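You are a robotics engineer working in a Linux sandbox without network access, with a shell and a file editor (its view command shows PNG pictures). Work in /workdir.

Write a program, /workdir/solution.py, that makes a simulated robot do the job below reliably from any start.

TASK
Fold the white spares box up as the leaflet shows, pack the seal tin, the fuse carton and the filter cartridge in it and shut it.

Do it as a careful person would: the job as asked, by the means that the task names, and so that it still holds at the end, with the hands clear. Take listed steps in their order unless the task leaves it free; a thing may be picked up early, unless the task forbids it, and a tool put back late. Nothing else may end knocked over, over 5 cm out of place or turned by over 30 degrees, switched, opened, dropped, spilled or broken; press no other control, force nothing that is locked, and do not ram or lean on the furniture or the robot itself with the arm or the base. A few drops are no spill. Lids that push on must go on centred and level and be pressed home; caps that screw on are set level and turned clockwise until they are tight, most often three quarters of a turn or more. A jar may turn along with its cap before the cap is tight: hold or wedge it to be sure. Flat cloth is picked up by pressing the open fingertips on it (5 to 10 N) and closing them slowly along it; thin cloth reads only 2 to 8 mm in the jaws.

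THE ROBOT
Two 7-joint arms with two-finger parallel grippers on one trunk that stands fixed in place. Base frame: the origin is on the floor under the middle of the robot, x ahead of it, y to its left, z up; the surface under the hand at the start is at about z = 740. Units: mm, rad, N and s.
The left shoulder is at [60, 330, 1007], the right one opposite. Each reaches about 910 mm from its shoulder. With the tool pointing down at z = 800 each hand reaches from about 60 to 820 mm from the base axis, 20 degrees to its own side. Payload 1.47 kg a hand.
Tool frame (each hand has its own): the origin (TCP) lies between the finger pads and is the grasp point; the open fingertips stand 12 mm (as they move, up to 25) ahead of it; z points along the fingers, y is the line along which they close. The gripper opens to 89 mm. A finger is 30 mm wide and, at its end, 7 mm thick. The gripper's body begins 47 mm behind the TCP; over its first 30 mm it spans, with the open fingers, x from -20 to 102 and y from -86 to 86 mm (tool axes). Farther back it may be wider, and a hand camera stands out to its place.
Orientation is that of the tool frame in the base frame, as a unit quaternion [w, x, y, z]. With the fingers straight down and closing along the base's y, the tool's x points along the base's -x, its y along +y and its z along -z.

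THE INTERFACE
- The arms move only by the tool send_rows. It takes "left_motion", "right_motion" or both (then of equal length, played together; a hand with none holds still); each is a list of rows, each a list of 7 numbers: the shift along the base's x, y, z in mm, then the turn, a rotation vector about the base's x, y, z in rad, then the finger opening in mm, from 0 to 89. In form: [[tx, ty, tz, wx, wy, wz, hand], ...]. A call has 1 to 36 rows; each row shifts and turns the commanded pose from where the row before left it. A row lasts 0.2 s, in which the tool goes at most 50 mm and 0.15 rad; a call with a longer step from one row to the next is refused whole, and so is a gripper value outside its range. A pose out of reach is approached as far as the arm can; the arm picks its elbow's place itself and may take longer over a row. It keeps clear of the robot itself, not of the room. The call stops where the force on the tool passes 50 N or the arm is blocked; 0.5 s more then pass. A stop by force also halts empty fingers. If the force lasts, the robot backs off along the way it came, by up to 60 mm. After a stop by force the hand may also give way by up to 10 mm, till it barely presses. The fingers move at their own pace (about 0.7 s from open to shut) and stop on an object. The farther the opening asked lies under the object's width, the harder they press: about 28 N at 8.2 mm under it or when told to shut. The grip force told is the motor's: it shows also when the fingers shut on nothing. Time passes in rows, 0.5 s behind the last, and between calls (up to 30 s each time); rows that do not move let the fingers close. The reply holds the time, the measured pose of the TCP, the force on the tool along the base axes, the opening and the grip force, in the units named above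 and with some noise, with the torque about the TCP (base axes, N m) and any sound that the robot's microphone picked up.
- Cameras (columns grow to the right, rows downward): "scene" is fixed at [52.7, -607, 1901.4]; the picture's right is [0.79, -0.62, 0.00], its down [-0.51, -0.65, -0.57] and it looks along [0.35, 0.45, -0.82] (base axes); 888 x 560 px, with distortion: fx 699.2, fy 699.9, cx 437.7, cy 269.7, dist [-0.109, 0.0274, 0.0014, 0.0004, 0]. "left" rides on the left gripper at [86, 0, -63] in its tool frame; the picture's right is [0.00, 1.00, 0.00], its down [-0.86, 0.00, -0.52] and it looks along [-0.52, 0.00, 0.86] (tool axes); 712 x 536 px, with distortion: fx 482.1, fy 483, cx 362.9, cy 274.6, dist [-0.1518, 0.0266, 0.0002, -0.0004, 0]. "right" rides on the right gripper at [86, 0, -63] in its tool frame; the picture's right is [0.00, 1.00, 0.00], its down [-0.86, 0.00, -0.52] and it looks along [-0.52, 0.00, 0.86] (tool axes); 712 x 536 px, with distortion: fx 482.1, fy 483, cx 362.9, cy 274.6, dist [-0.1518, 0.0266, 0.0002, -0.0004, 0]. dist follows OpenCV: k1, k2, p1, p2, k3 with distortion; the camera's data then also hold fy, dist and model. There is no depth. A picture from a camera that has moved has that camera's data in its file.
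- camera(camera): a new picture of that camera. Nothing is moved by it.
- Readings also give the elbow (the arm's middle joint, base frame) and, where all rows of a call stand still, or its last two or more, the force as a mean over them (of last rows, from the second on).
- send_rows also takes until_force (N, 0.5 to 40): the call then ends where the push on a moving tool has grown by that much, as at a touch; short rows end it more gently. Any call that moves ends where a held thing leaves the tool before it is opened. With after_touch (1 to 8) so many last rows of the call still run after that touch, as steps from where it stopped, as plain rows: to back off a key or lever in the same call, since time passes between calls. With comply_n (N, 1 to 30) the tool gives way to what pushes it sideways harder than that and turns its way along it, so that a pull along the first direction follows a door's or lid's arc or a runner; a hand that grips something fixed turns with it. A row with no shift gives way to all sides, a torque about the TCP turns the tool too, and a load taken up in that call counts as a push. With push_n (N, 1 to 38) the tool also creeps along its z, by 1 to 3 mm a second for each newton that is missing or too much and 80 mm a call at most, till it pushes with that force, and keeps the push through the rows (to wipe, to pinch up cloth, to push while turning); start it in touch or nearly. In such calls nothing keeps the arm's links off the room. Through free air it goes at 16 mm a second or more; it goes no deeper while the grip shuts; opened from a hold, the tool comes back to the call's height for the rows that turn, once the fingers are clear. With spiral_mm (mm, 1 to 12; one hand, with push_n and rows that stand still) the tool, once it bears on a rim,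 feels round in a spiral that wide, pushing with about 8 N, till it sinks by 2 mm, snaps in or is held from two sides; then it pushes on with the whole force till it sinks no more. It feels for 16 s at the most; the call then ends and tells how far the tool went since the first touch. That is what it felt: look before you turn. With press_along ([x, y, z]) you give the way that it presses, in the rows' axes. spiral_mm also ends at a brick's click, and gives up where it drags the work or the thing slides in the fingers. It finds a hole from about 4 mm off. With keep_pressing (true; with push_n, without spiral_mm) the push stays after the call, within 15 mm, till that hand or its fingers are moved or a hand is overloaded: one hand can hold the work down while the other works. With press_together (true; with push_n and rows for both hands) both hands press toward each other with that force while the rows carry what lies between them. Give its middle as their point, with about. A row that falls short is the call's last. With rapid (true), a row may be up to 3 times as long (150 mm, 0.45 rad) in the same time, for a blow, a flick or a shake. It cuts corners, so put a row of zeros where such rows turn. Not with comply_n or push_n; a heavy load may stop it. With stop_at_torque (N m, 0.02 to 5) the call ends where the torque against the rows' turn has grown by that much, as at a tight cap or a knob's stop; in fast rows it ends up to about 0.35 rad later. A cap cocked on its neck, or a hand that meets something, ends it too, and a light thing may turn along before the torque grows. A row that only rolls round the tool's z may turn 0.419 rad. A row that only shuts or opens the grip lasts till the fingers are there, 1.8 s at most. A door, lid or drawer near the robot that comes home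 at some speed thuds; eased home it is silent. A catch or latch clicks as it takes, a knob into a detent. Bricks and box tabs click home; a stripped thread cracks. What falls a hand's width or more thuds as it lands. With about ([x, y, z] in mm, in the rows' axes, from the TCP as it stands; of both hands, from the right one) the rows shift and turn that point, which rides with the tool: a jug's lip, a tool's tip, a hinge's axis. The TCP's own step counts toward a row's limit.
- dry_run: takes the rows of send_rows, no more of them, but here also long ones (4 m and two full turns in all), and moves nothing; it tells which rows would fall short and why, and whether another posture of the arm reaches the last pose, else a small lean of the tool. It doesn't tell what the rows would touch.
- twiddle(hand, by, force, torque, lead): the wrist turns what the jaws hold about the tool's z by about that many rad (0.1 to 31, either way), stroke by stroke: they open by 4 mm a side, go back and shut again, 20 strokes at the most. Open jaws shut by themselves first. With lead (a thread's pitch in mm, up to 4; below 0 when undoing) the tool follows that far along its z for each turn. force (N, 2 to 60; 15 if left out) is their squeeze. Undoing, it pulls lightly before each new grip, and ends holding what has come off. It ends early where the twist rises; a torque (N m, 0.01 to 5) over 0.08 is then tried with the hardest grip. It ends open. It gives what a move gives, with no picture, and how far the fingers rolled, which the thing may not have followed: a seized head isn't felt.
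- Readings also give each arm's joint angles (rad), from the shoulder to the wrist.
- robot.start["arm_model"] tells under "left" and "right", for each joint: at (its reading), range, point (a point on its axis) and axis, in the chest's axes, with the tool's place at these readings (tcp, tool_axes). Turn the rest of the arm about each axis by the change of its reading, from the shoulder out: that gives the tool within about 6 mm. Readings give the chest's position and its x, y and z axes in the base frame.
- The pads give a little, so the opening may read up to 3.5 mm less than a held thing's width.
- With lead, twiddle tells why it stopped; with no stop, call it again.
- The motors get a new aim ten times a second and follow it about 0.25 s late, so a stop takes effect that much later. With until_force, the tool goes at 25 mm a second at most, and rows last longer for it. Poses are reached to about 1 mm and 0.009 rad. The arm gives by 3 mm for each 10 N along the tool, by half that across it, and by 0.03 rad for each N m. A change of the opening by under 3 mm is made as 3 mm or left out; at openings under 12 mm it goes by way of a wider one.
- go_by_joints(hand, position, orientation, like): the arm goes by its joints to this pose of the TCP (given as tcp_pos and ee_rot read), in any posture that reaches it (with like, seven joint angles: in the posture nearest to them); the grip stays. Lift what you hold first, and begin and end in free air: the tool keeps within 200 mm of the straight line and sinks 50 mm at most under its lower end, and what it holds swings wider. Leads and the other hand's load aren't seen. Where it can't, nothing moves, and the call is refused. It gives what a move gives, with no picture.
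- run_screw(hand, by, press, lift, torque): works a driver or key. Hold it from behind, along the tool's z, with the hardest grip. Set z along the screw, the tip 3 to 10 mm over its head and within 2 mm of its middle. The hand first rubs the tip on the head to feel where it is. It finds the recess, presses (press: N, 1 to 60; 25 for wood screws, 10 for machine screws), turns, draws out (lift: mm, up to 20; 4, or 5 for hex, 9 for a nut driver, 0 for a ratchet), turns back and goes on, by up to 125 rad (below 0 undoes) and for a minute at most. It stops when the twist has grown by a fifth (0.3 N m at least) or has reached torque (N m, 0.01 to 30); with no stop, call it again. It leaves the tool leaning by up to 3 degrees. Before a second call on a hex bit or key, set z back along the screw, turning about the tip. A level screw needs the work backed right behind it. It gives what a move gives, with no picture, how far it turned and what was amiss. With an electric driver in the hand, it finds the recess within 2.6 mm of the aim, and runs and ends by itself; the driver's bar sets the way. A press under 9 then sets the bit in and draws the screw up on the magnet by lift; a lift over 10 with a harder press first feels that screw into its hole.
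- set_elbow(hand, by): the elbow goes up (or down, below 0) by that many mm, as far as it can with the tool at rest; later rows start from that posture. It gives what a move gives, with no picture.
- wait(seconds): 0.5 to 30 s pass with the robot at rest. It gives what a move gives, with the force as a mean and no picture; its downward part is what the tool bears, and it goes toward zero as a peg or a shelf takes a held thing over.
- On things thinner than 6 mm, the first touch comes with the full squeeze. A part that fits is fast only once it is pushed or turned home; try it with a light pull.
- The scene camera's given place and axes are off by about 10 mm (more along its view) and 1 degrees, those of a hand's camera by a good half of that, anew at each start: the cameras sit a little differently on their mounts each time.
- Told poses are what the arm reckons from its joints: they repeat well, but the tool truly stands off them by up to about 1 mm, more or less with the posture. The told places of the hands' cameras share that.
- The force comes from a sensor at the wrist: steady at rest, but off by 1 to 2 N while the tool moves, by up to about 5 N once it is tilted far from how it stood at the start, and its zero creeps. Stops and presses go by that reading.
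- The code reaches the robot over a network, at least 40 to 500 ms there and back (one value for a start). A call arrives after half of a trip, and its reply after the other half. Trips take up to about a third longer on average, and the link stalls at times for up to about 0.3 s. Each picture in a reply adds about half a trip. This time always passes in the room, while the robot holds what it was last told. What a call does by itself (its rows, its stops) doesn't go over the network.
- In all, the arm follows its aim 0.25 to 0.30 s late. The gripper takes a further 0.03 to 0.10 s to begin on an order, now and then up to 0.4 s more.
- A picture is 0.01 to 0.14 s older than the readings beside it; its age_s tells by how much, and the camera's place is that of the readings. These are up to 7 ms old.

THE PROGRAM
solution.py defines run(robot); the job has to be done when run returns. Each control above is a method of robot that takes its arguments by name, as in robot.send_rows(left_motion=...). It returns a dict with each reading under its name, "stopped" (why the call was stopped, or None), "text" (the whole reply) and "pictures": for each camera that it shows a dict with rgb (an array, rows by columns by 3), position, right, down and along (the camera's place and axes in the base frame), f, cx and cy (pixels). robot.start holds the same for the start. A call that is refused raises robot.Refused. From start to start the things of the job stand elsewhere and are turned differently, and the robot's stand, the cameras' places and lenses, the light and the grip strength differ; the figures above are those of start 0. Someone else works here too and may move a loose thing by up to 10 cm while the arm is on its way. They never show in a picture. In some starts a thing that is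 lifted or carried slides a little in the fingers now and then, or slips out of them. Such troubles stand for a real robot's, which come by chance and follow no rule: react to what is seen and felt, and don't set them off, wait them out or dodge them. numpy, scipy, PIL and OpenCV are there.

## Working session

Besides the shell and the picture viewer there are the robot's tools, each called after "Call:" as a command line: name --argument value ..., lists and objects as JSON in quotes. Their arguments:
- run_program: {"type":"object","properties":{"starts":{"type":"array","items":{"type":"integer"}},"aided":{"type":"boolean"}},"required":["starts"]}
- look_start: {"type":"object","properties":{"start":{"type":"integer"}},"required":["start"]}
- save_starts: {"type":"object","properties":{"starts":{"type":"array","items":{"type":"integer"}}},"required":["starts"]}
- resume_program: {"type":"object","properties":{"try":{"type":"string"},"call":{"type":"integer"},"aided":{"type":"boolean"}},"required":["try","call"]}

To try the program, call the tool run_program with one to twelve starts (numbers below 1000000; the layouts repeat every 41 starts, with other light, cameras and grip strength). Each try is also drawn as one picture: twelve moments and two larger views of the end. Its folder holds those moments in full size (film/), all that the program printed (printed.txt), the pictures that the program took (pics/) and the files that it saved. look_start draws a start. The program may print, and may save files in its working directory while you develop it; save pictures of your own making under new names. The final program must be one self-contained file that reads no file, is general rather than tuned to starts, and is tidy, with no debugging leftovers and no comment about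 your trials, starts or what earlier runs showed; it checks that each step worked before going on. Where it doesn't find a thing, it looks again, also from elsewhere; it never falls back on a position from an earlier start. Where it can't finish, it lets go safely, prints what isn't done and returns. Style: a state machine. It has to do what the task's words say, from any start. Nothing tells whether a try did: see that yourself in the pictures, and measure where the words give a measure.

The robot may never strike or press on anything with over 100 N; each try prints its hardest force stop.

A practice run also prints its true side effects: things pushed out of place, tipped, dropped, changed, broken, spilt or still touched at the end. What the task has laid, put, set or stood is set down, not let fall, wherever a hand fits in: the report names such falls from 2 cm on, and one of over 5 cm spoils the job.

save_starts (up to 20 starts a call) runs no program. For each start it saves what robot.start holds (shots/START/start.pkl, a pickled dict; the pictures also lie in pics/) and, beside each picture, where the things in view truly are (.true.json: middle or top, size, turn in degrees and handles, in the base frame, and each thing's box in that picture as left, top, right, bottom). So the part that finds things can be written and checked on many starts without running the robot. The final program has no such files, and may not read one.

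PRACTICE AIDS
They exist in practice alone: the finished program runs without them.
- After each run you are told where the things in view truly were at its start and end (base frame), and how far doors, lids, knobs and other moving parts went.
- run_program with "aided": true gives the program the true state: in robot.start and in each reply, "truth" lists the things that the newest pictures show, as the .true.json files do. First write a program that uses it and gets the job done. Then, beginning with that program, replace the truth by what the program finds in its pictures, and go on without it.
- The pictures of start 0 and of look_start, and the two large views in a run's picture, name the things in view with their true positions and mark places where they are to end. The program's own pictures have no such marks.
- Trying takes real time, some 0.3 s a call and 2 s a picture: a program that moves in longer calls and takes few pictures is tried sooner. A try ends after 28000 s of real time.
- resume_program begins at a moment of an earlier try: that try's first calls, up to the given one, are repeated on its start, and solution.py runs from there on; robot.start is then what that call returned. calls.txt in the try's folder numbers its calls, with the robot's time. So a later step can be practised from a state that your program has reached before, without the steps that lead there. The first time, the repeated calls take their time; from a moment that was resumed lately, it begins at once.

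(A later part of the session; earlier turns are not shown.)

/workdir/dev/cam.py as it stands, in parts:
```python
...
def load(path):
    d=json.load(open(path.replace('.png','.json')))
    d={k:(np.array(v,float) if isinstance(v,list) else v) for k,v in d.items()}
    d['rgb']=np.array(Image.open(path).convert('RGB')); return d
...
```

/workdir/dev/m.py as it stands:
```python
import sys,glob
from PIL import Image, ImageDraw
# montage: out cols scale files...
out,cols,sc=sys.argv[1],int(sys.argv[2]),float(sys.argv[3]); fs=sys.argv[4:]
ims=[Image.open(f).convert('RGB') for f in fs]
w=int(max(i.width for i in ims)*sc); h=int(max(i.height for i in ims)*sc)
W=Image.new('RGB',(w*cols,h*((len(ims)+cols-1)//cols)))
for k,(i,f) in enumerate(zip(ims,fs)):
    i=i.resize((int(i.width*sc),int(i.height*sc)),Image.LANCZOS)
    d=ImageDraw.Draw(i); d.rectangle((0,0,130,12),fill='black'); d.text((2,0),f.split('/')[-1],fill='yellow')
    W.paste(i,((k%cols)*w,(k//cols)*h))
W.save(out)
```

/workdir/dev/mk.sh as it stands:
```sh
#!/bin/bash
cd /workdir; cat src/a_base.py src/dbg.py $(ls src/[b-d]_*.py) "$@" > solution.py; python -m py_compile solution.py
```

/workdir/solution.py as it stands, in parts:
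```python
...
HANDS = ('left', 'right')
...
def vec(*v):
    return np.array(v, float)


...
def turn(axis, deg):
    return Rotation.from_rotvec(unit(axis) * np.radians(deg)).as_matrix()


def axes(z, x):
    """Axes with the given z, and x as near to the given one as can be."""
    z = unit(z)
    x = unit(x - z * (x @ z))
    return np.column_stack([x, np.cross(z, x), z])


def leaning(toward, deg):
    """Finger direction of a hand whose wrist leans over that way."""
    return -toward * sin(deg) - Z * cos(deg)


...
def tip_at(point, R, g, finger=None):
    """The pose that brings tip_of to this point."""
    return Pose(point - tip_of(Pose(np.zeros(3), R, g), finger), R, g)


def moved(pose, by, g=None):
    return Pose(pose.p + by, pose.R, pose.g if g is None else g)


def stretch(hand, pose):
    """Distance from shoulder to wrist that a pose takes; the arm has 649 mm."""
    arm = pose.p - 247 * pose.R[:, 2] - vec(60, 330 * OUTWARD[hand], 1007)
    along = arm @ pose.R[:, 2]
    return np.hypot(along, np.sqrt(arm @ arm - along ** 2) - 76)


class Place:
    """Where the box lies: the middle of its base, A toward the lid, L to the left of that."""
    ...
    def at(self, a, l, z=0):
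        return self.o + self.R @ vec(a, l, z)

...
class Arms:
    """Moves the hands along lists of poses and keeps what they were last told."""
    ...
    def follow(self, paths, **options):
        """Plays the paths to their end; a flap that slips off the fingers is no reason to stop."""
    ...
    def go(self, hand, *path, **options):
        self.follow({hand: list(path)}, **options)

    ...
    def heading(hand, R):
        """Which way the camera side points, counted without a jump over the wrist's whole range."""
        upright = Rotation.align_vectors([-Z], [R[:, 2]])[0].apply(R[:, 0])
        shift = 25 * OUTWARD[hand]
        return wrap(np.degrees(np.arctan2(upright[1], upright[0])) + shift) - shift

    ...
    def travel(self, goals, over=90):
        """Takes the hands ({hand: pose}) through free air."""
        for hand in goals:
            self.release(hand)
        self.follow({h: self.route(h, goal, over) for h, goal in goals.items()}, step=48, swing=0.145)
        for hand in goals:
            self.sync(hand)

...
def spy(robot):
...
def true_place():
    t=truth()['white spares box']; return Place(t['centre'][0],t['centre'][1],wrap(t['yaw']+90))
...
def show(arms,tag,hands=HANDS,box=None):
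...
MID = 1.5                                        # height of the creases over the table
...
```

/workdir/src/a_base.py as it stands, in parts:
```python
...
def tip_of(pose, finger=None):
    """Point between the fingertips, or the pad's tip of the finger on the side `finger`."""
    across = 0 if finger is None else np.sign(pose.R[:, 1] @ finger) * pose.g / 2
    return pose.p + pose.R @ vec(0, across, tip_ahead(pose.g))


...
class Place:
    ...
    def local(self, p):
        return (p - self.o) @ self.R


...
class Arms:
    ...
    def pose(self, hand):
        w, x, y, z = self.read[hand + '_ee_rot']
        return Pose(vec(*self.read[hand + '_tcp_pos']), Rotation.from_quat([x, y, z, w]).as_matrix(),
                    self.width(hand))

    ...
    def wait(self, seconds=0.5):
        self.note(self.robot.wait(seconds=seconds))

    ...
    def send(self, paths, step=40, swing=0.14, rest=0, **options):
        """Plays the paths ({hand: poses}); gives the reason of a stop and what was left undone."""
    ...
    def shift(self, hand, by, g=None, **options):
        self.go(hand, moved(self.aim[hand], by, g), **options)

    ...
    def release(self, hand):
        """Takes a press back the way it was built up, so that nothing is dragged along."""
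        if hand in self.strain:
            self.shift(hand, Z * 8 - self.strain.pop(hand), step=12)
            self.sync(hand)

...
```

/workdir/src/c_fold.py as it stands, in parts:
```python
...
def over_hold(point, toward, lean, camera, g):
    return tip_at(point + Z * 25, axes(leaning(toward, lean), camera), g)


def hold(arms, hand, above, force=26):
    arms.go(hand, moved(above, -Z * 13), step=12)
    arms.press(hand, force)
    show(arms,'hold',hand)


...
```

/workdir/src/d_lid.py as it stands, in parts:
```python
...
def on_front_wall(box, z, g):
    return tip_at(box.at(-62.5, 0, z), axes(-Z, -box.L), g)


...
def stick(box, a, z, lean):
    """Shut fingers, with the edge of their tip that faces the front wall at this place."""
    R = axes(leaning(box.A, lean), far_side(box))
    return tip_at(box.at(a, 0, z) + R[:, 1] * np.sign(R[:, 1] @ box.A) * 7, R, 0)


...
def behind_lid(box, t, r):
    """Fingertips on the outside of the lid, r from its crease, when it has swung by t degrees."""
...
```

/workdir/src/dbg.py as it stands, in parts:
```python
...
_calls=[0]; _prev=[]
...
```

```bash
cd /workdir && cat >> src/d_lid.py <<'E'


def on_wing(box, side, t, g, back=0):
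    """The hand round a wing of the lid, when lid and back wall have swung up together by t degrees."""
    swing = turn(-box.L, t)
    R = swing @ axes(leaning(box.A, 45), box.A)
    point = box.at(66.5, 0, MID) + swing @ (box.A * 108 + box.L * side * 75 + Z * 21)
    return tip_at(point - R[:, 2] * back, R, 3)._replace(g=g)
E
cat >> dev/e7.py <<'E'
def lid_up(robot,arms):
    box=true_place()
    above=on_wing(box,1,0,30,55)
    arms.travel({'right':moved(on_front_wall(box,70,32),-box.L*55),'left':above})
    arms.go('right', moved(on_front_wall(box, 31, 32),-box.L*55), step=12)
    arms.go('left',on_wing(box,1,0,30),step=12)
    arms.follow({'left':[on_wing(box,1,0,0)],'right':[moved(on_front_wall(box, 31, 0),-box.L*55)]},rest=4)
    robot.camera(camera='left');robot.camera(camera='scene')
    show(arms,'pinched',HANDS,box)
    for w in ([5],[10],[15,20],[25,30],[40,50],[60,70],[80,90],[95]):
        arms.go('left',*(on_wing(box,1,t,0) for t in w),step=10,swing=0.07)
        show(arms,'lid%d m=%s'%(w[-1],np.round(vec(*arms.read['left_moment'])@box.R,2)),HANDS,box)
    robot.camera(camera='scene')
    arms.go('left',*(on_wing(box,1,t,0) for t in (80,70,60,50)),step=12,swing=0.1)
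    arms.go('left',on_wing(box,1,50,30),rest=2)
    arms.go('left',on_wing(box,1,50,30,60),step=15)
    show(arms,'free',HANDS,box)
    robot.camera(camera='scene')
E
cat > dev/r.py <<'E'

def run(robot):
    robot=spy(robot); arms=Arms(robot)
    arms.strain={'right':vec(0,0,-15)}
    lid_up(robot,arms)
E
dev/mk.sh dev/e7.py dev/r.py; python - <<'E'
exec(open('/workdir/solution.py').read())
box=Place(451,20,90)
for t in (0,45,95): p=on_wing(box,1,t,0); print(t,stretch('left',p),Arms.heading('left',p.R))
E
```

```text
0 249.28202616056734 90.0
45 304.65667971128306 90.0
95 521.6322888704625 90.0
```

Call:
resume_program --try "031_start0" --call 188 --aided true

```text
start 0: the program crashed; ended at 432 s after 13 calls; force stops 0; side effects: spares box front is still touched; spares box inner is still touched; spares box left dust is still touched; picture: runs/033_start0/film.png
truly, at the start (base frame, mm): white spares box middle [449.0, 150.0, 741.0], turned -84.0 degrees; seal tin middle [550.0, -46.0, 750.0], turned 47.0 degrees; white spares box inside top [450.0, 151.0, 743.0], turned -84.0 degrees; fuse carton middle [438.0, -118.0, 750.0], turned -50.0 degrees; filter cartridge middle [510.0, -211.0, 750.0], turned -146.0 degrees; white spares box front wall middle [357.0, 141.0, 741.0], turned to -0.0 degrees (shut 90.0, open 0.0); white spares box left side middle [438.0, 257.0, 741.0], turned to -0.0 degrees (shut 90.0, open 0.0); white spares box back wall middle [540.0, 160.0, 741.0], turned to -0.0 degrees (shut 90.0, open 0.0); white spares box wall top middle [328.0, 138.0, 741.0], turned to -0.0 degrees (shut 90.0, open 0.0); white spares box right side middle [460.0, 44.0, 741.0], turned to -0.0 degrees (shut 90.0, open 0.0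); white spares box left front ear middle [346.0, 247.0, 741.0], turned to -0.0 degrees (shut 90.0, open 0.0); white spares box inner wall middle [300.0, 135.0, 741.0], turned to -0.0 degrees (shut 90.0, open 0.0); white spares box right front ear middle [368.0, 35.0, 741.0], turned to -0.0 degrees (shut 90.0, open 0.0); white spares box left back ear middle [529.0, 266.0, 741.0], turned to 0.0 degrees (shut 90.0, open 0.0); white spares box right back ear middle [551.0, 53.0, 741.0], turned to 0.0 degrees (shut 90.0, open 0.0); white spares box lid middle [627.0, 169.0, 741.0], turned to -0.0 degrees (shut 90.0, open 0.0)
truly, at the end (base frame, mm): white spares box middle [452.0, 18.0, 742.0], turned 0.0 degrees; seal tin middle [419.0, 5.0, 754.0], turned 137.0 degrees; white spares box inside top [452.0, 20.0, 744.0], turned 0.0 degrees; fuse carton middle [451.0, 51.0, 754.0], turned 0.0 degrees; filter cartridge middle [487.0, 4.0, 754.0], turned -55.0 degrees; white spares box left lid wing middle [375.0, 112.0, 856.0], turned to 90.0 degrees (shut 90.0, open 0.0); white spares box right front ear middle [504.0, -45.0, 768.0], turned to 89.6 degrees (shut 90.0, open 0.0); white spares box wall top middle [452.0, -45.0, 793.0], turned to 86.2 degrees (shut 90.0, open 0.0); white spares box inner wall middle [452.0, -42.0, 768.0], turned to 94.4 degrees (shut 90.0, open 0.0); white spares box front wall middle [452.0, -48.0, 768.0], turned to 90.0 degrees (shut 90.0, open 0.0); white spares box right side middle [534.0, 18.0, 768.0], turned to 89.1 degrees (shut 90.0, open 0.0); white spares box lid middle [452.0, 129.0, 846.0], turned to 5.3 degrees (shut 90.0, open 0.0); white spares box lid flap middle [453.0, 130.0, 910.0], turned to 92.8 degrees (shut 90.0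, open 0.0); white spares box left back ear middle [398.0, 83.0, 769.0], turned to 87.6 degrees (shut 90.0, open 0.0); white spares box left side middle [370.0, 18.0, 769.0], turned to 89.0 degrees (shut 90.0, open 0.0); white spares box right back ear middle [505.0, 83.0, 768.0], turned to 87.6 degrees (shut 90.0, open 0.0)
truly, parts that move: white spares box front wall turns from 90 (shut) to 0 (open) degrees: -0 at the start, -0 to 90.5 on the way, 90 at the end; white spares box left side turns from 90 (shut) to 0 (open) degrees: -0 at the start, -0 to 91.3 on the way, 89 at the end; white spares box back wall turns from 90 (shut) to 0 (open) degrees: -0 at the start, -0.1 to 63.7 on the way, 63.7 at the end; white spares box wall top turns from 90 (shut) to 0 (open) degrees: -0 at the start, -0 to 88 on the way, 86.2 at the end; white spares box right side turns from 90 (shut) to 0 (open) degrees: -0 at the start, -0 to 91.3 on the way, 89.1 at the end; white spares box left front ear turns from 90 (shut) to 0 (open) degrees: -0 at the start, -0 to -0 on the way, -0 at the end; white spares box inner wall turns from 90 (shut) to 0 (open) degrees: -0 at the start, -0 to 94.4 on the way, 94.4 at the end; white spares box right front ear turns from 90 (shut) to 0 (open) degrees: -0 at the start, -0 to 89.6 on the way, 89.6 at the end
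pinched #7 t420 |l e=0.8,0.3,0.3 f=1.0,0.6,0.5 w=2.7 |r e=-0.6,-0.3,0.3 f=-1.6,-2.1,0.6 w=9.8 | FW=90 LBE=79 LLW=90 LS=91 LF=93 RBE=82 RLW=91 WT=88 @452,20,90
lid5 m=[ 0.16 -0.25 -0.13] #8 t422 |l e=0.7,-0.5,0.0 f=0.9,1.2,-0.5 w=2.7 |r e=-0.6,-0.5,0.2 f=-1.7,-2.8,0.7 w=9.8 | BW=4 lid=2
lid10 m=[ 0.16 -0.27 -0.12] #9 t424 |l e=0.3,0.0,0.2 f=1.3,1.3,-0.6 w=2.7 |r e=-0.9,-0.6,0.2 f=-1.9,-2.6,0.7 w=9.8 | BW=7 lid=3 @452,19,90 TILT1
lid20 m=[ 0.21 -0.27 -0.13] #10 t426 |l e=0.9,-0.1,-0.9 f=2.3,1.6,-0.9 w=2.7 |r e=-1.5,-0.9,0.6 f=-2.5,-3.0,1.1 w=9.8 | BW=12 LS=90 lid=7
lid30 m=[ 0.14 -0.33 -0.05] #11 t427 |l e=1.7,0.8,-1.1 f=2.6,2.1,-1.3 w=2.7 |r e=-1.9,-0.9,0.5 f=-2.9,-2.5,1.3 w=9.8 | BW=20 LBE=80 LS=89 lid=9 RBE=83 TILT2
lid50 m=[ 0.01 -0.38  0.05] #12 t429 |l e=2.6,1.1,-1.0 f=2.7,2.9,-0.3 w=2.7 |r e=-1.6,-0.7,0.4 f=-3.1,-2.9,1.3 w=9.8 | BW=42 LBE=85 lid=8 RBE=86 WT=86 @451,18,90 TILT1
Traceback (most recent call last):
  File "solution.py", line 663, in run
    lid_up(robot,arms)
    ~~~~~~^^^^^^^^^^^^
  File "solution.py", line 651, in lid_up
    arms.go('left',*(on_wing(box,1,t,0) for t in w),step=10,swing=0.07)
    ~~~~~~~^^^^^^^^^^^^^^^^^^^^^^^^^^^^^^^^^^^^^^^^^^^^^^^^^^^^^^^^^^^^
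  File "solution.py", line 198, in go
    self.follow({hand: list(path)}, **options)
    ~~~~~~~~~~~^^^^^^^^^^^^^^^^^^^^^^^^^^^^^^^
  File "solution.py", line 190, in follow
    why, paths = self.send(paths, **options)
                 ~~~~~~~~~^^^^^^^^^^^^^^^^^^
  File "solution.py", line 169, in send
    why = self.note(self.robot.send_rows(**rows, **options))['stopped']
          ~~~~~~~~~^^^^^^^^^^^^^^^^^^^^^^^^^^^^^^^^^^^^^^^^^
  File "solution.py", line 135, in note
    raise Trouble('the %s hand cannot reach there' % hand)
<run_path>.Trouble: the left hand cannot reach there
```

```bash
cd /workdir && python - <<'E'
import pickle
with open('runs/033_start0/log.pkl','rb') as fh:
    L=[]
    while True:
        try: L.append(pickle.load(fh))
        except EOFError: break
for n,name,kw,r in L[-2:]:
    print(n,name,{k:v for k,v in r.items() if k!='truth' and not k.startswith(('chest','right_m','right_g','right_w'))})
E
python dev/m.py tmp/m.png 2 1 runs/033_start0/film/11_* runs/033_start0/film/07_*
```

```text
12 send_rows {'stopped': None, 'time_s': 429.4, 'left_tcp_pos': [374.9, 139.3, 861.4], 'left_ee_rot': [-0.035, 0.707, 0.706, 0.032], 'left_wrist_force': [-2.9, 2.7, -0.3], 'left_moment': [0.38, 0.01, 0.05], 'left_width': 2.7, 'left_gripper_force': 24.7, 'left_joint angles': [0.002, -0.164, 0.578, 2.512, 0.016, 0.822, 2.129], 'left_elbow': [55.9, 300.9, 1303.1], 'right_tcp_pos': [506.7, -45.1, 796.0], 'right_ee_rot': [0.002, 1.0, 0.0, 0.001], 'right_joint angles': [1.065, 0.497, -0.529, 1.983, 0.354, 0.752, 0.326], 'right_elbow': [170.1, -186.1, 1243.0], "left joints allow a turn about the tool's z of": [5.236, -1.745]}
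13 send_rows {'stopped': None, 'time_s': 431.5, 'left_tcp_pos': [375.7, 97.4, 872.4], 'left_ee_rot': [-0.147, 0.691, 0.693, 0.145], 'left_wrist_force': [-3.4, 1.7, -0.8], 'left_moment': [0.37, -0.04, 0.0], 'left_width': 2.7, 'left_gripper_force': 24.8, 'left_joint angles': [0.084, 0.131, 0.724, 2.196, -0.393, 1.196, 2.599], 'left_elbow': [134.1, 289.0, 1292.1], 'left hand out of reach, approached as far as the arm can': 'row 6 (row 6: the arm would meet the other arm; short by 3.0 mm and 0.017 rad)', 'right_tcp_pos': [506.9, -45.0, 796.0], 'right_ee_rot': [0.002, 1.0, 0.0, 0.002], 'right_joint angles': [1.066, 0.497, -0.531, 1.983, 0.354, 0.752, 0.326], 'right_elbow': [170.1, -186.1, 1243.0], "left joints allow a turn about the tool's z of": [6.109, -0.349]}
```

View /workdir/tmp/m.png

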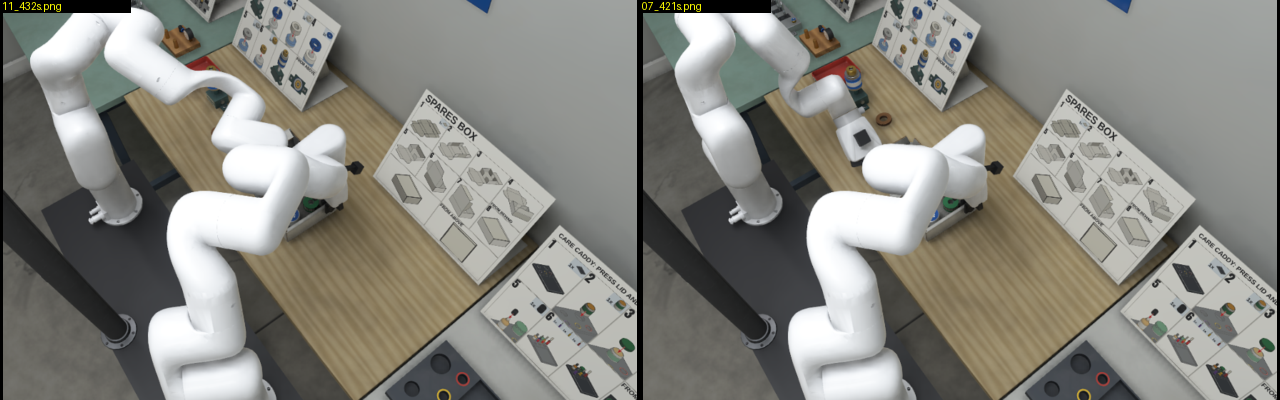

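```bash
cd /workdir && tail -3 runs/033_start0/calls.txt; cat >> dev/e7.py <<'E'
def lid_up2(robot,arms):
    box=Place(451,20,90)
    arms.go('left',*(on_wing(box,1,t,0) for t in (58,66)),step=12,swing=0.1)
    show(arms,'top',HANDS,box)
    arms.go('left',*(on_wing(box,1,t,0) for t in (55,45,35)),step=12,swing=0.1)
    arms.go('left',on_wing(box,1,35,30),rest=2)
    arms.go('left',on_wing(box,1,35,30,60),step=15)
    robot.camera(camera='scene');robot.camera(camera='left')
    show(arms,'free',HANDS,box)
    arms.travel({'left':stick(box,255,75,45)},over=170)
    robot.camera(camera='left')
    arms.go('left',stick(box,235,55,45),behind_lid(box,24,102),step=15)
    show(arms,'under','left',box)
    for w in ([30,40],[50,60],[70,80],[90],[100]):
        arms.go('left',*(behind_lid(box,t,100) for t in w),step=14)
        show(arms,'lid%d'%w[-1],HANDS,box)
    robot.camera(camera='scene'); print('MARK',_calls[0])
E
cat > dev/r.py <<'E'

def run(robot):
    robot=spy(robot); arms=Arms(robot)
    arms.aim={h:p._replace(g=0) for h,p in arms.aim.items()}
    lid_up2(robot,arms)
E
dev/mk.sh dev/e7.py dev/r.py
```

```text
199 427.3 s send_rows
200 429.4 s send_rows
201 431.5 s send_rows
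```

Call:
resume_program --try "033_start0" --call 200 --aided true

```text
start 0: the program ran to its end; ended at 453 s after 15 calls; force stops 0; side effects: spares box front is still touched; spares box inner is still touched; spares box lid is still touched; picture: runs/034_start0/film.png
truly, at the start (base frame, mm): white spares box middle [449.0, 150.0, 741.0], turned -84.0 degrees; seal tin middle [550.0, -46.0, 750.0], turned 47.0 degrees; white spares box inside top [450.0, 151.0, 743.0], turned -84.0 degrees; fuse carton middle [438.0, -118.0, 750.0], turned -50.0 degrees; filter cartridge middle [510.0, -211.0, 750.0], turned -146.0 degrees; white spares box front wall middle [357.0, 141.0, 741.0], turned to -0.0 degrees (shut 90.0, open 0.0); white spares box left side middle [438.0, 257.0, 741.0], turned to -0.0 degrees (shut 90.0, open 0.0); white spares box back wall middle [540.0, 160.0, 741.0], turned to -0.0 degrees (shut 90.0, open 0.0); white spares box wall top middle [328.0, 138.0, 741.0], turned to -0.0 degrees (shut 90.0, open 0.0); white spares box right side middle [460.0, 44.0, 741.0], turned to -0.0 degrees (shut 90.0, open 0.0); white spares box left front ear middle [346.0, 247.0, 741.0], turned to -0.0 degrees (shut 90.0, open 0.0); white spares box inner wall middle [300.0, 135.0, 741.0], turned to -0.0 degrees (shut 90.0, open 0.0); white spares box right front ear middle [368.0, 35.0, 741.0], turned to -0.0 degrees (shut 90.0, open 0.0); white spares box left back ear middle [529.0, 266.0, 741.0], turned to 0.0 degrees (shut 90.0, open 0.0); white spares box right back ear middle [551.0, 53.0, 741.0], turned to 0.0 degrees (shut 90.0, open 0.0); white spares box lid middle [627.0, 169.0, 741.0], turned to -0.0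 degrees (shut 90.0, open 0.0)
truly, at the end (base frame, mm): white spares box middle [451.0, 20.0, 742.0], turned 0.0 degrees; seal tin middle [418.0, 6.0, 753.0], turned 137.0 degrees; white spares box inside top [451.0, 21.0, 743.0], turned 0.0 degrees; fuse carton middle [450.0, 52.0, 753.0], turned 0.0 degrees; filter cartridge middle [486.0, 5.0, 753.0], turned -55.0 degrees; white spares box right front ear middle [504.0, -44.0, 768.0], turned to 89.6 degrees (shut 90.0, open 0.0); white spares box lid flap middle [451.0, 45.0, 909.0], turned to 92.8 degrees (shut 90.0, open 0.0); white spares box wall top middle [451.0, -44.0, 793.0], turned to 85.9 degrees (shut 90.0, open 0.0); white spares box lid middle [450.0, 77.0, 853.0], turned to 12.5 degrees (shut 90.0, open 0.0); white spares box inner wall middle [451.0, -41.0, 768.0], turned to 94.6 degrees (shut 90.0, open 0.0); white spares box front wall middle [451.0, -47.0, 767.0], turned to 89.6 degrees (shut 90.0, open 0.0); white spares box right side middle [533.0, 20.0, 767.0], turned to 88.9 degrees (shut 90.0, open 0.0); white spares box right lid wing middle [527.0, 58.0, 853.0], turned to 90.6 degrees (shut 90.0, open 0.0); white spares box right back ear middle [504.0, 83.0, 768.0], turned to 89.5 degrees (shut 90.0, open 0.0); white spares box back wall middle [450.0, 87.0, 767.0], turned to 88.1 degrees (shut 90.0, open 0.0); white spares box left back ear middle [397.0, 83.0, 768.0], turned to 89.5 degrees (shut 90.0, open 0.0)
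truly, parts that move: white spares box front wall turns from 90 (shut) to 0 (open) degrees: -0 at the start, -0 to 90.5 on the way, 89.6 at the end; white spares box left side turns from 90 (shut) to 0 (open) degrees: -0 at the start, -0 to 91.3 on the way, 88.9 at the end; white spares box back wall turns from 90 (shut) to 0 (open) degrees: -0 at the start, -0.1 to 88.2 on the way, 88.1 at the end; white spares box wall top turns from 90 (shut) to 0 (open) degrees: -0 at the start, -0 to 88 on the way, 85.9 at the end; white spares box right side turns from 90 (shut) to 0 (open) degrees: -0 at the start, -0 to 91.3 on the way, 88.9 at the end; white spares box left front ear turns from 90 (shut) to 0 (open) degrees: -0 at the start, -0 to 89.6 on the way, 89.6 at the end; white spares box inner wall turns from 90 (shut) to 0 (open) degrees: -0 at the start, -0 to 94.6 on the way, 94.6 at the end; white spares box right front ear turns from 90 (shut) to 0 (open) degrees: -0 at the start, -0 to 89.6 on the way, 89.6 at the end
top #1 t431 |l e=-0.4,-0.1,-0.1 f=1.9,4.3,-0.6 w=2.7 |r e=-0.3,-0.5,0.0 f=-2.7,-3.4,1.0 w=9.8 | BW=62 FW=90 LBE=88 LLW=90 LS=89 lid=4 LF=93 RBE=88 RLW=91 RS=89 WT=86 @452,18,90
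free #6 t437 |l e=-2.3,-1.7,1.4 f=-1.1,-0.0,0.2 w=30.0 |r e=1.5,1.2,-0.4 f=0.3,-0.5,0.7 w=9.8 | IW=95 LFE=90 LLW=91 RBE=82 RFE=90 @451,20,90
under #9 t444 |l e=0.3,0.3,0.3 f=-0.8,-1.0,0.3 w=0.0 | BW=23 lid=5 RLW=91
lid40 #10 t446 |l e=-0.2,-0.6,0.7 f=-0.5,-1.0,0.2 w=0.0 |r e=1.6,1.2,-0.4 f=0.3,-0.3,1.1 w=9.8 | BW=36 LBE=84 lid=8 RBE=84
lid60 #11 t448 |l e=-0.4,-0.5,1.0 f=-0.4,-0.9,0.1 w=0.0 |r e=1.4,1.2,-0.3 f=0.4,-0.5,1.2 w=9.8 | BW=54 LBE=87 lid=11 RBE=87
lid80 #12 t450 |l e=0.0,0.1,0.8 f=-0.2,-1.1,0.4 w=0.0 |r e=1.4,1.2,-0.4 f=-0.5,-0.1,1.1 w=9.8 | BW=72 LBE=88 lid=13 RBE=88 @450,20,90
lid90 #13 t451 |l e=0.4,-0.2,0.9 f=-0.1,-1.0,0.3 w=0.0 |r e=1.4,1.2,-0.4 f=-0.2,-0.1,1.1 w=9.8 | BW=81 LBE=89 RBE=89
lid100 #14 t453 |l e=-0.2,0.1,0.7 f=-0.4,-1.0,0.4 w=0.0 |r e=1.3,1.2,-0.4 f=-0.4,-0.1,0.9 w=9.8 | BW=88 LBE=90 lid=12 RBE=90 @451,19,90
MARK 15
```

```bash
cd /workdir && cat >> dev/e7.py <<'E'
def lid_down(robot,arms):
    box=Place(451,20,90)
    arms.go('left',*(behind_lid(box,t,100) for t in (90,75,60,45)),step=20)
    arms.shift('right',0*Z,32,rest=1); arms.shift('right',Z*40)
    above=over_hold(box.at(-58.5,0,57),-box.A,32,-box.L,0)
    arms.travel({'right':above}); hold(arms,'right',above,22)
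    robot.camera(camera='scene'); robot.camera(camera='right')
    R=lambda t:np.interp(t,[100,150],[98,105])
    for w in ([60,75,90],[100,110],[120,130],[140]):
        arms.go('left',*(behind_lid(box,t,R(t)) for t in w),step=14)
        show(arms,'lid%d'%w[-1],HANDS,box)
    arms.release('right'); arms.shift('right',-box.A*50+Z*10)
    show(arms,'off',HANDS,box); print('MARK',_calls[0])
    for w in ([150],[155],[160],[165],[170],[175],[180],[183]):
        arms.go('left',*(behind_lid(box,t,R(t)) for t in w),step=5)
        show(arms,'lid%d'%w[-1],'left',box)
        if w[-1] in (150,160,183): robot.camera(camera='right')
    arms.shift('left',Z*40,step=6)
    show(arms,'off','left',box)
    arms.wait(3); robot.camera(camera='scene')
    show(arms,'off','left',box)
E
cat > dev/r.py <<'E'

def run(robot):
    robot=spy(robot); arms=Arms(robot)
    arms.aim={h:p._replace(g=0) for h,p in arms.aim.items()}
    lid_down(robot,arms)
E
dev/mk.sh dev/e7.py dev/r.py
```

```text
(no output)
```

Call:
resume_program --try "034_start0" --call 215 --aided true

```text
start 0: the program crashed; ended at 487 s after 24 calls; force stops 1, the hardest at 54 N; side effects: spares box lid is still touched; picture: runs/035_start0/film.png
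truly, at the start (base frame, mm): white spares box middle [449.0, 150.0, 741.0], turned -84.0 degrees; seal tin middle [550.0, -46.0, 750.0], turned 47.0 degrees; white spares box inside top [450.0, 151.0, 743.0], turned -84.0 degrees; fuse carton middle [438.0, -118.0, 750.0], turned -50.0 degrees; filter cartridge middle [510.0, -211.0, 750.0], turned -146.0 degrees; white spares box front wall middle [357.0, 141.0, 741.0], turned to -0.0 degrees (shut 90.0, open 0.0); white spares box left side middle [438.0, 257.0, 741.0], turned to -0.0 degrees (shut 90.0, open 0.0); white spares box back wall middle [540.0, 160.0, 741.0], turned to -0.0 degrees (shut 90.0, open 0.0); white spares box wall top middle [328.0, 138.0, 741.0], turned to -0.0 degrees (shut 90.0, open 0.0); white spares box right side middle [460.0, 44.0, 741.0], turned to -0.0 degrees (shut 90.0, open 0.0); white spares box left front ear middle [346.0, 247.0, 741.0], turned to -0.0 degrees (shut 90.0, open 0.0); white spares box inner wall middle [300.0, 135.0, 741.0], turned to -0.0 degrees (shut 90.0, open 0.0); white spares box right front ear middle [368.0, 35.0, 741.0], turned to -0.0 degrees (shut 90.0, open 0.0); white spares box left back ear middle [529.0, 266.0, 741.0], turned to 0.0 degrees (shut 90.0, open 0.0); white spares box right back ear middle [551.0, 53.0, 741.0], turned to 0.0 degrees (shut 90.0, open 0.0); white spares box lid middle [627.0, 169.0, 741.0], turned to -0.0 degrees (shut 90.0, open 0.0)
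truly, at the end (base frame, mm): white spares box middle [457.0, 4.0, 741.0], turned 0.0 degrees; seal tin middle [424.0, -9.0, 753.0], turned 137.0 degrees; fuse carton middle [456.0, 39.0, 753.0], turned 0.0 degrees; filter cartridge middle [492.0, -10.0, 753.0], turned -56.0 degrees; white spares box lid middle [457.0, 12.0, 814.0], turned to 69.5 degrees (shut 90.0, open 0.0); white spares box lid flap middle [457.0, -52.0, 815.0], turned to 89.7 degrees (shut 90.0, open 0.0); white spares box wall top middle [457.0, -59.0, 792.0], turned to 90.6 degrees (shut 90.0, open 0.0); white spares box front wall middle [457.0, -63.0, 767.0], turned to 89.4 degrees (shut 90.0, open 0.0); white spares box inner wall middle [457.0, -55.0, 767.0], turned to 88.6 degrees (shut 90.0, open 0.0); white spares box left lid wing middle [380.0, 3.0, 797.0], turned to 90.6 degrees (shut 90.0, open 0.0); white spares box right lid wing middle [534.0, 3.0, 797.0], turned to 90.5 degrees (shut 90.0, open 0.0); white spares box right front ear middle [509.0, -59.0, 767.0], turned to 89.7 degrees (shut 90.0, open 0.0); white spares box back wall middle [457.0, 71.0, 767.0], turned to 90.5 degrees (shut 90.0, open 0.0); white spares box right side middle [539.0, 4.0, 767.0], turned to 89.2 degrees (shut 90.0, open 0.0); white spares box left back ear middle [404.0, 68.0, 767.0], turned to 90.0 degrees (shut 90.0, open 0.0); white spares box right back ear middle [511.0, 67.0, 767.0], turned to 90.0 degrees (shut 90.0, open 0.0)
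truly, parts that move: white spares box front wall turns from 90 (shut) to 0 (open) degrees: -0 at the start, -0 to 90.5 on the way, 89.4 at the end; white spares box left side turns from 90 (shut) to 0 (open) degrees: -0 at the start, -0 to 89.2 on the way, 89.2 at the end; white spares box back wall turns from 90 (shut) to 0 (open) degrees: -0 at the start, -0 to 90.5 on the way, 90.5 at the end; white spares box wall top turns from 90 (shut) to 0 (open) degrees: -0 at the start, -0 to 90.6 on the way, 90.6 at the end; white spares box right side turns from 90 (shut) to 0 (open) degrees: -0 at the start, -0 to 89.2 on the way, 89.2 at the end; white spares box left front ear turns from 90 (shut) to 0 (open) degrees: -0 at the start, -0 to -0 on the way, -0 at the end; white spares box inner wall turns from 90 (shut) to 0 (open) degrees: -0 at the start, -0 to 94.6 on the way, 88.6 at the end; white spares box right front ear turns from 90 (shut) to 0 (open) degrees: -0 at the start, -0 to 90.9 on the way, 89.7 at the end
hold #7 t465 |r e=0.0,0.0,0.0 f=-0.2,0.6,19.1 w=0.0 | BW=44 FW=90 IW=94 LLW=91 LS=89 lid=5 LF=93 RBE=86 RFE=90 RS=89 WT=86 @451,20,90
lid90 #10 t469 |l e=0.2,0.1,-0.0 f=-0.3,-0.1,0.6 w=0.0 |r e=0.2,-0.1,-0.4 f=-0.1,2.3,22.6 w=0.0 | BW=83 IW=92 lid=10 RFE=91 RLW=90 WT=88
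lid110 #11 t470 |l e=0.4,0.3,0.3 f=0.2,0.1,0.9 w=0.0 |r e=-0.1,-0.3,-0.3 f=-0.6,2.2,22.4 w=0.0 | BW=90 IW=91 lid=18 TILT1
lid130 #12 t472 |l e=0.5,0.4,0.6 f=0.5,-1.0,0.9 w=0.0 |r e=-0.3,-0.3,-0.3 f=-0.6,2.2,22.4 w=0.0 | lid=38
lid140 #13 t474 |l e=-0.4,0.7,0.5 f=0.4,-0.4,1.0 w=0.0 |r e=0.1,-0.4,-0.4 f=-0.0,2.0,22.3 w=0.0 | lid=48
off #15 t476 |l e=-0.0,0.3,0.6 f=-0.3,-0.1,1.5 w=0.0 |r e=-0.2,-0.0,0.6 f=0.6,-0.1,0.1 w=0.0 | FW=89 LBE=90 RFE=90 WT=89 @452,19,90
MARK 15
lid150 #16 t478 |l e=0.3,0.5,0.6 f=-0.7,0.3,1.3 w=0.0 | lid=57 RS=89 @452,14,90
lid155 #18 t480 |l e=0.2,-0.3,0.2 f=-0.5,-0.1,1.3 w=0.0 | lid=62 @452,13,90
lid160 #19 t481 |l e=-0.2,0.1,0.1 f=-1.3,-0.0,1.5 w=0.0 | lid=67 @451,12,90
lid165 #21 t483 |l e=1.1,-0.9,5.3 f=2.2,2.3,9.1 w=0.0 | LBE=90 lid=69 @452,11,90
lid170 #22 t484 |l e=-0.1,-3.4,13.5 f=5.3,4.4,22.8 w=0.0 | LF=92 @455,7,90
lid175 #23 t485 |l e=-1.3,-5.2,22.1 f=7.8,6.3,35.2 w=0.0 | IW=90 LF=91 WT=90 @456,5,90
   STOP 24 stopped in row 2 (left hand): the force on the tool passed its limit at 54 N (the readings
Traceback (most recent call last):
  File "solution.py", line 701, in run
    lid_down(robot,arms)
    ~~~~~~~~^^^^^^^^^^^^
  File "solution.py", line 690, in lid_down
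    arms.go('left',*(behind_lid(box,t,R(t)) for t in w),step=5)
    ~~~~~~~^^^^^^^^^^^^^^^^^^^^^^^^^^^^^^^^^^^^^^^^^^^^^^^^^^^^
  File "solution.py", line 198, in go
    self.follow({hand: list(path)}, **options)
    ~~~~~~~~~~~^^^^^^^^^^^^^^^^^^^^^^^^^^^^^^^
  File "solution.py", line 195, in follow
    raise Trouble('the arm was stopped ' + why)
<run_path>.Trouble: the arm was stopped stopped in row 2 (left hand): the force on the tool passed its limit at 54 N (the readings are from after the stop); the commanded pose is now the measured one
```

```bash
cd /workdir && cat >> src/d_lid.py <<'E'


def shoehorn(box, z):
    """Fingers over the front wall, their inner edge standing a little over its inner face."""
    R = axes(leaning(-box.A, 15), -box.A)
    return tip_at(box.at(-53.5, 0, z) + R[:, 0] * 15, R, 40)
E
cat >> dev/e7.py <<'E'
def lid_down(robot,arms):
    box=Place(451,20,90)
    arms.go('left',*(behind_lid(box,t,100) for t in (90,75,60,45)),step=20)
    arms.shift('right',0*Z,32,rest=1); arms.shift('right',Z*40)
    above=shoehorn(box,57+22)
    arms.travel({'right':above}); hold(arms,'right',above,20)
    print(box.local(tip_of(arms.pose('right'))-arms.pose('right').R[:,0]*15))
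    robot.camera(camera='scene'); robot.camera(camera='right')
    R=lambda t:np.interp(t,[100,150],[98,105])
    for w in ([60,75,90],[100,110,120,130],[140,148]):
        arms.go('left',*(behind_lid(box,t,R(t)) for t in w),step=14)
        show(arms,'lid%d'%w[-1],HANDS,box)
    print('MARK',_calls[0])
    for w in ([153],[157],[161],[165],[169]):
        why,_=arms.send({'left':[behind_lid(box,t,R(t)) for t in w]},step=4,until_force=9)
        show(arms,'lid%d %s'%(w[-1],why),HANDS,box)
        if why: robot.camera(camera='right'); return
    robot.camera(camera='right')
    arms.release('right'); arms.shift('right',-box.A*50+Z*10)
    show(arms,'off',HANDS,box); print('MARK',_calls[0])
    for w in ([173],[177],[180],[183],[186]):
        why,_=arms.send({'left':[behind_lid(box,t,R(t)) for t in w]},step=4,until_force=9)
        show(arms,'lid%d %s'%(w[-1],why),'left',box)
        if why: break
    robot.camera(camera='right')
    arms.shift('left',Z*50,step=6)
    show(arms,'off','left',box)
    arms.wait(3); robot.camera(camera='scene')
    show(arms,'off','left',box)
E
dev/mk.sh dev/e7.py dev/r.py
```

```text
(no output)
```

Call:
resume_program --try "034_start0" --call 215 --aided true

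```text
start 0: the program ran to its end; ended at 478 s after 14 calls; force stops 0; side effects: spares box roll is still touched; spares box lid is still touched; picture: runs/036_start0/film.png
truly, at the start (base frame, mm): white spares box middle [449.0, 150.0, 741.0], turned -84.0 degrees; seal tin middle [550.0, -46.0, 750.0], turned 47.0 degrees; white spares box inside top [450.0, 151.0, 743.0], turned -84.0 degrees; fuse carton middle [438.0, -118.0, 750.0], turned -50.0 degrees; filter cartridge middle [510.0, -211.0, 750.0], turned -146.0 degrees; white spares box front wall middle [357.0, 141.0, 741.0], turned to -0.0 degrees (shut 90.0, open 0.0); white spares box left side middle [438.0, 257.0, 741.0], turned to -0.0 degrees (shut 90.0, open 0.0); white spares box back wall middle [540.0, 160.0, 741.0], turned to -0.0 degrees (shut 90.0, open 0.0); white spares box wall top middle [328.0, 138.0, 741.0], turned to -0.0 degrees (shut 90.0, open 0.0); white spares box right side middle [460.0, 44.0, 741.0], turned to -0.0 degrees (shut 90.0, open 0.0); white spares box left front ear middle [346.0, 247.0, 741.0], turned to -0.0 degrees (shut 90.0, open 0.0); white spares box inner wall middle [300.0, 135.0, 741.0], turned to -0.0 degrees (shut 90.0, open 0.0); white spares box right front ear middle [368.0, 35.0, 741.0], turned to -0.0 degrees (shut 90.0, open 0.0); white spares box left back ear middle [529.0, 266.0, 741.0], turned to 0.0 degrees (shut 90.0, open 0.0); white spares box right back ear middle [551.0, 53.0, 741.0], turned to 0.0 degrees (shut 90.0, open 0.0); white spares box lid middle [627.0, 169.0, 741.0], turned to -0.0 degrees (shut 90.0, open 0.0)
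truly, at the end (base frame, mm): white spares box middle [452.0, 20.0, 743.0], turned 0.0 degrees; seal tin middle [419.0, 6.0, 754.0], turned 137.0 degrees; fuse carton middle [451.0, 53.0, 755.0], turned 0.0 degrees; filter cartridge middle [487.0, 6.0, 754.0], turned -55.0 degrees; white spares box wall top middle [452.0, -44.0, 793.0], turned to 85.1 degrees (shut 90.0, open 0.0); white spares box lid flap middle [452.0, -29.0, 843.0], turned to 93.2 degrees (shut 90.0, open 0.0); white spares box front wall middle [452.0, -47.0, 767.0], turned to 89.4 degrees (shut 90.0, open 0.0); white spares box lid middle [452.0, 33.0, 828.0], turned to 55.8 degrees (shut 90.0, open 0.0); white spares box inner wall middle [452.0, -40.0, 768.0], turned to 94.1 degrees (shut 90.0, open 0.0); white spares box right front ear middle [505.0, -44.0, 767.0], turned to 89.6 degrees (shut 90.0, open 0.0); white spares box right lid wing middle [528.0, 21.0, 814.0], turned to 90.5 degrees (shut 90.0, open 0.0); white spares box left lid wing middle [375.0, 20.0, 814.0], turned to 90.7 degrees (shut 90.0, open 0.0); white spares box right side middle [534.0, 20.0, 768.0], turned to 89.0 degrees (shut 90.0, open 0.0); white spares box left side middle [370.0, 19.0, 768.0], turned to 89.0 degrees (shut 90.0, open 0.0); white spares box back wall middle [451.0, 86.0, 770.0], turned to 90.5 degrees (shut 90.0, open 0.0); white spares box right back ear middle [505.0, 83.0, 770.0], turned to 90.0 degrees (shut 90.0, open 0.0)
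truly, parts that move: white spares box front wall turns from 90 (shut) to 0 (open) degrees: -0 at the start, -0 to 90.5 on the way, 89.4 at the end; white spares box left side turns from 90 (shut) to 0 (open) degrees: -0 at the start, -0 to 89 on the way, 89 at the end; white spares box back wall turns from 90 (shut) to 0 (open) degrees: -0 at the start, -0 to 90.5 on the way, 90.5 at the end; white spares box wall top turns from 90 (shut) to 0 (open) degrees: -0 at the start, -0 to 85.9 on the way, 85.1 at the end; white spares box right side turns from 90 (shut) to 0 (open) degrees: -0 at the start, -0 to 89 on the way, 89 at the end; white spares box left front ear turns from 90 (shut) to 0 (open) degrees: -0 at the start, -0 to -0 on the way, -0 at the end; white spares box inner wall turns from 90 (shut) to 0 (open) degrees: -0 at the start, -0 to 94.6 on the way, 94.1 at the end; white spares box right front ear turns from 90 (shut) to 0 (open) degrees: -0 at the start, -0 to 90.9 on the way, 89.6 at the end
hold #7 t467 |r e=0.0,0.0,0.0 f=-0.7,-1.0,18.4 w=41.3 | BW=44 FW=90 IW=94 LS=89 lid=5 LF=93 RBE=86 RFE=90 RLW=90 RS=89 WT=85 @451,20,90
[-52.20321259  -0.83034967  57.06325945]
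lid90 #10 t471 |l e=0.4,-0.2,-0.2 f=-0.5,-0.8,0.4 w=0.0 |r e=-0.2,-0.2,-0.1 f=-1.3,1.5,20.2 w=41.3 | BW=83 LLW=91 lid=10 RBE=89
lid130 #11 t474 |l e=-0.0,-0.0,0.8 f=0.6,-1.0,0.8 w=0.0 |r e=-0.7,-0.3,-0.2 f=-2.0,1.5,20.6 w=41.7 | BW=90 LBE=90 lid=37 RFE=91 TILT2
lid148 #12 t475 |l e=0.9,-0.4,2.2 f=3.2,0.6,4.5 w=0.0 |r e=-1.6,-0.5,-0.3 f=-3.5,1.2,19.3 w=41.7 | lid=55 RFE=90 TILT1
MARK 12
lid153 stopped in row 3 (left hand): the force on the tool changed by as much as was asked (hand on the other arm); the commanded pose now lies on the row's line, as far along as the tool got #13 t477 |l e=0.0,-1.5,-0.0 f=3.8,0.3,2.5 w=0.0 |r e=-1.5,-0.6,-0.2 f=-3.7,1.0,18.9 w=41.3 | FW=89 lid=56 RBE=90 @452,20,90
```

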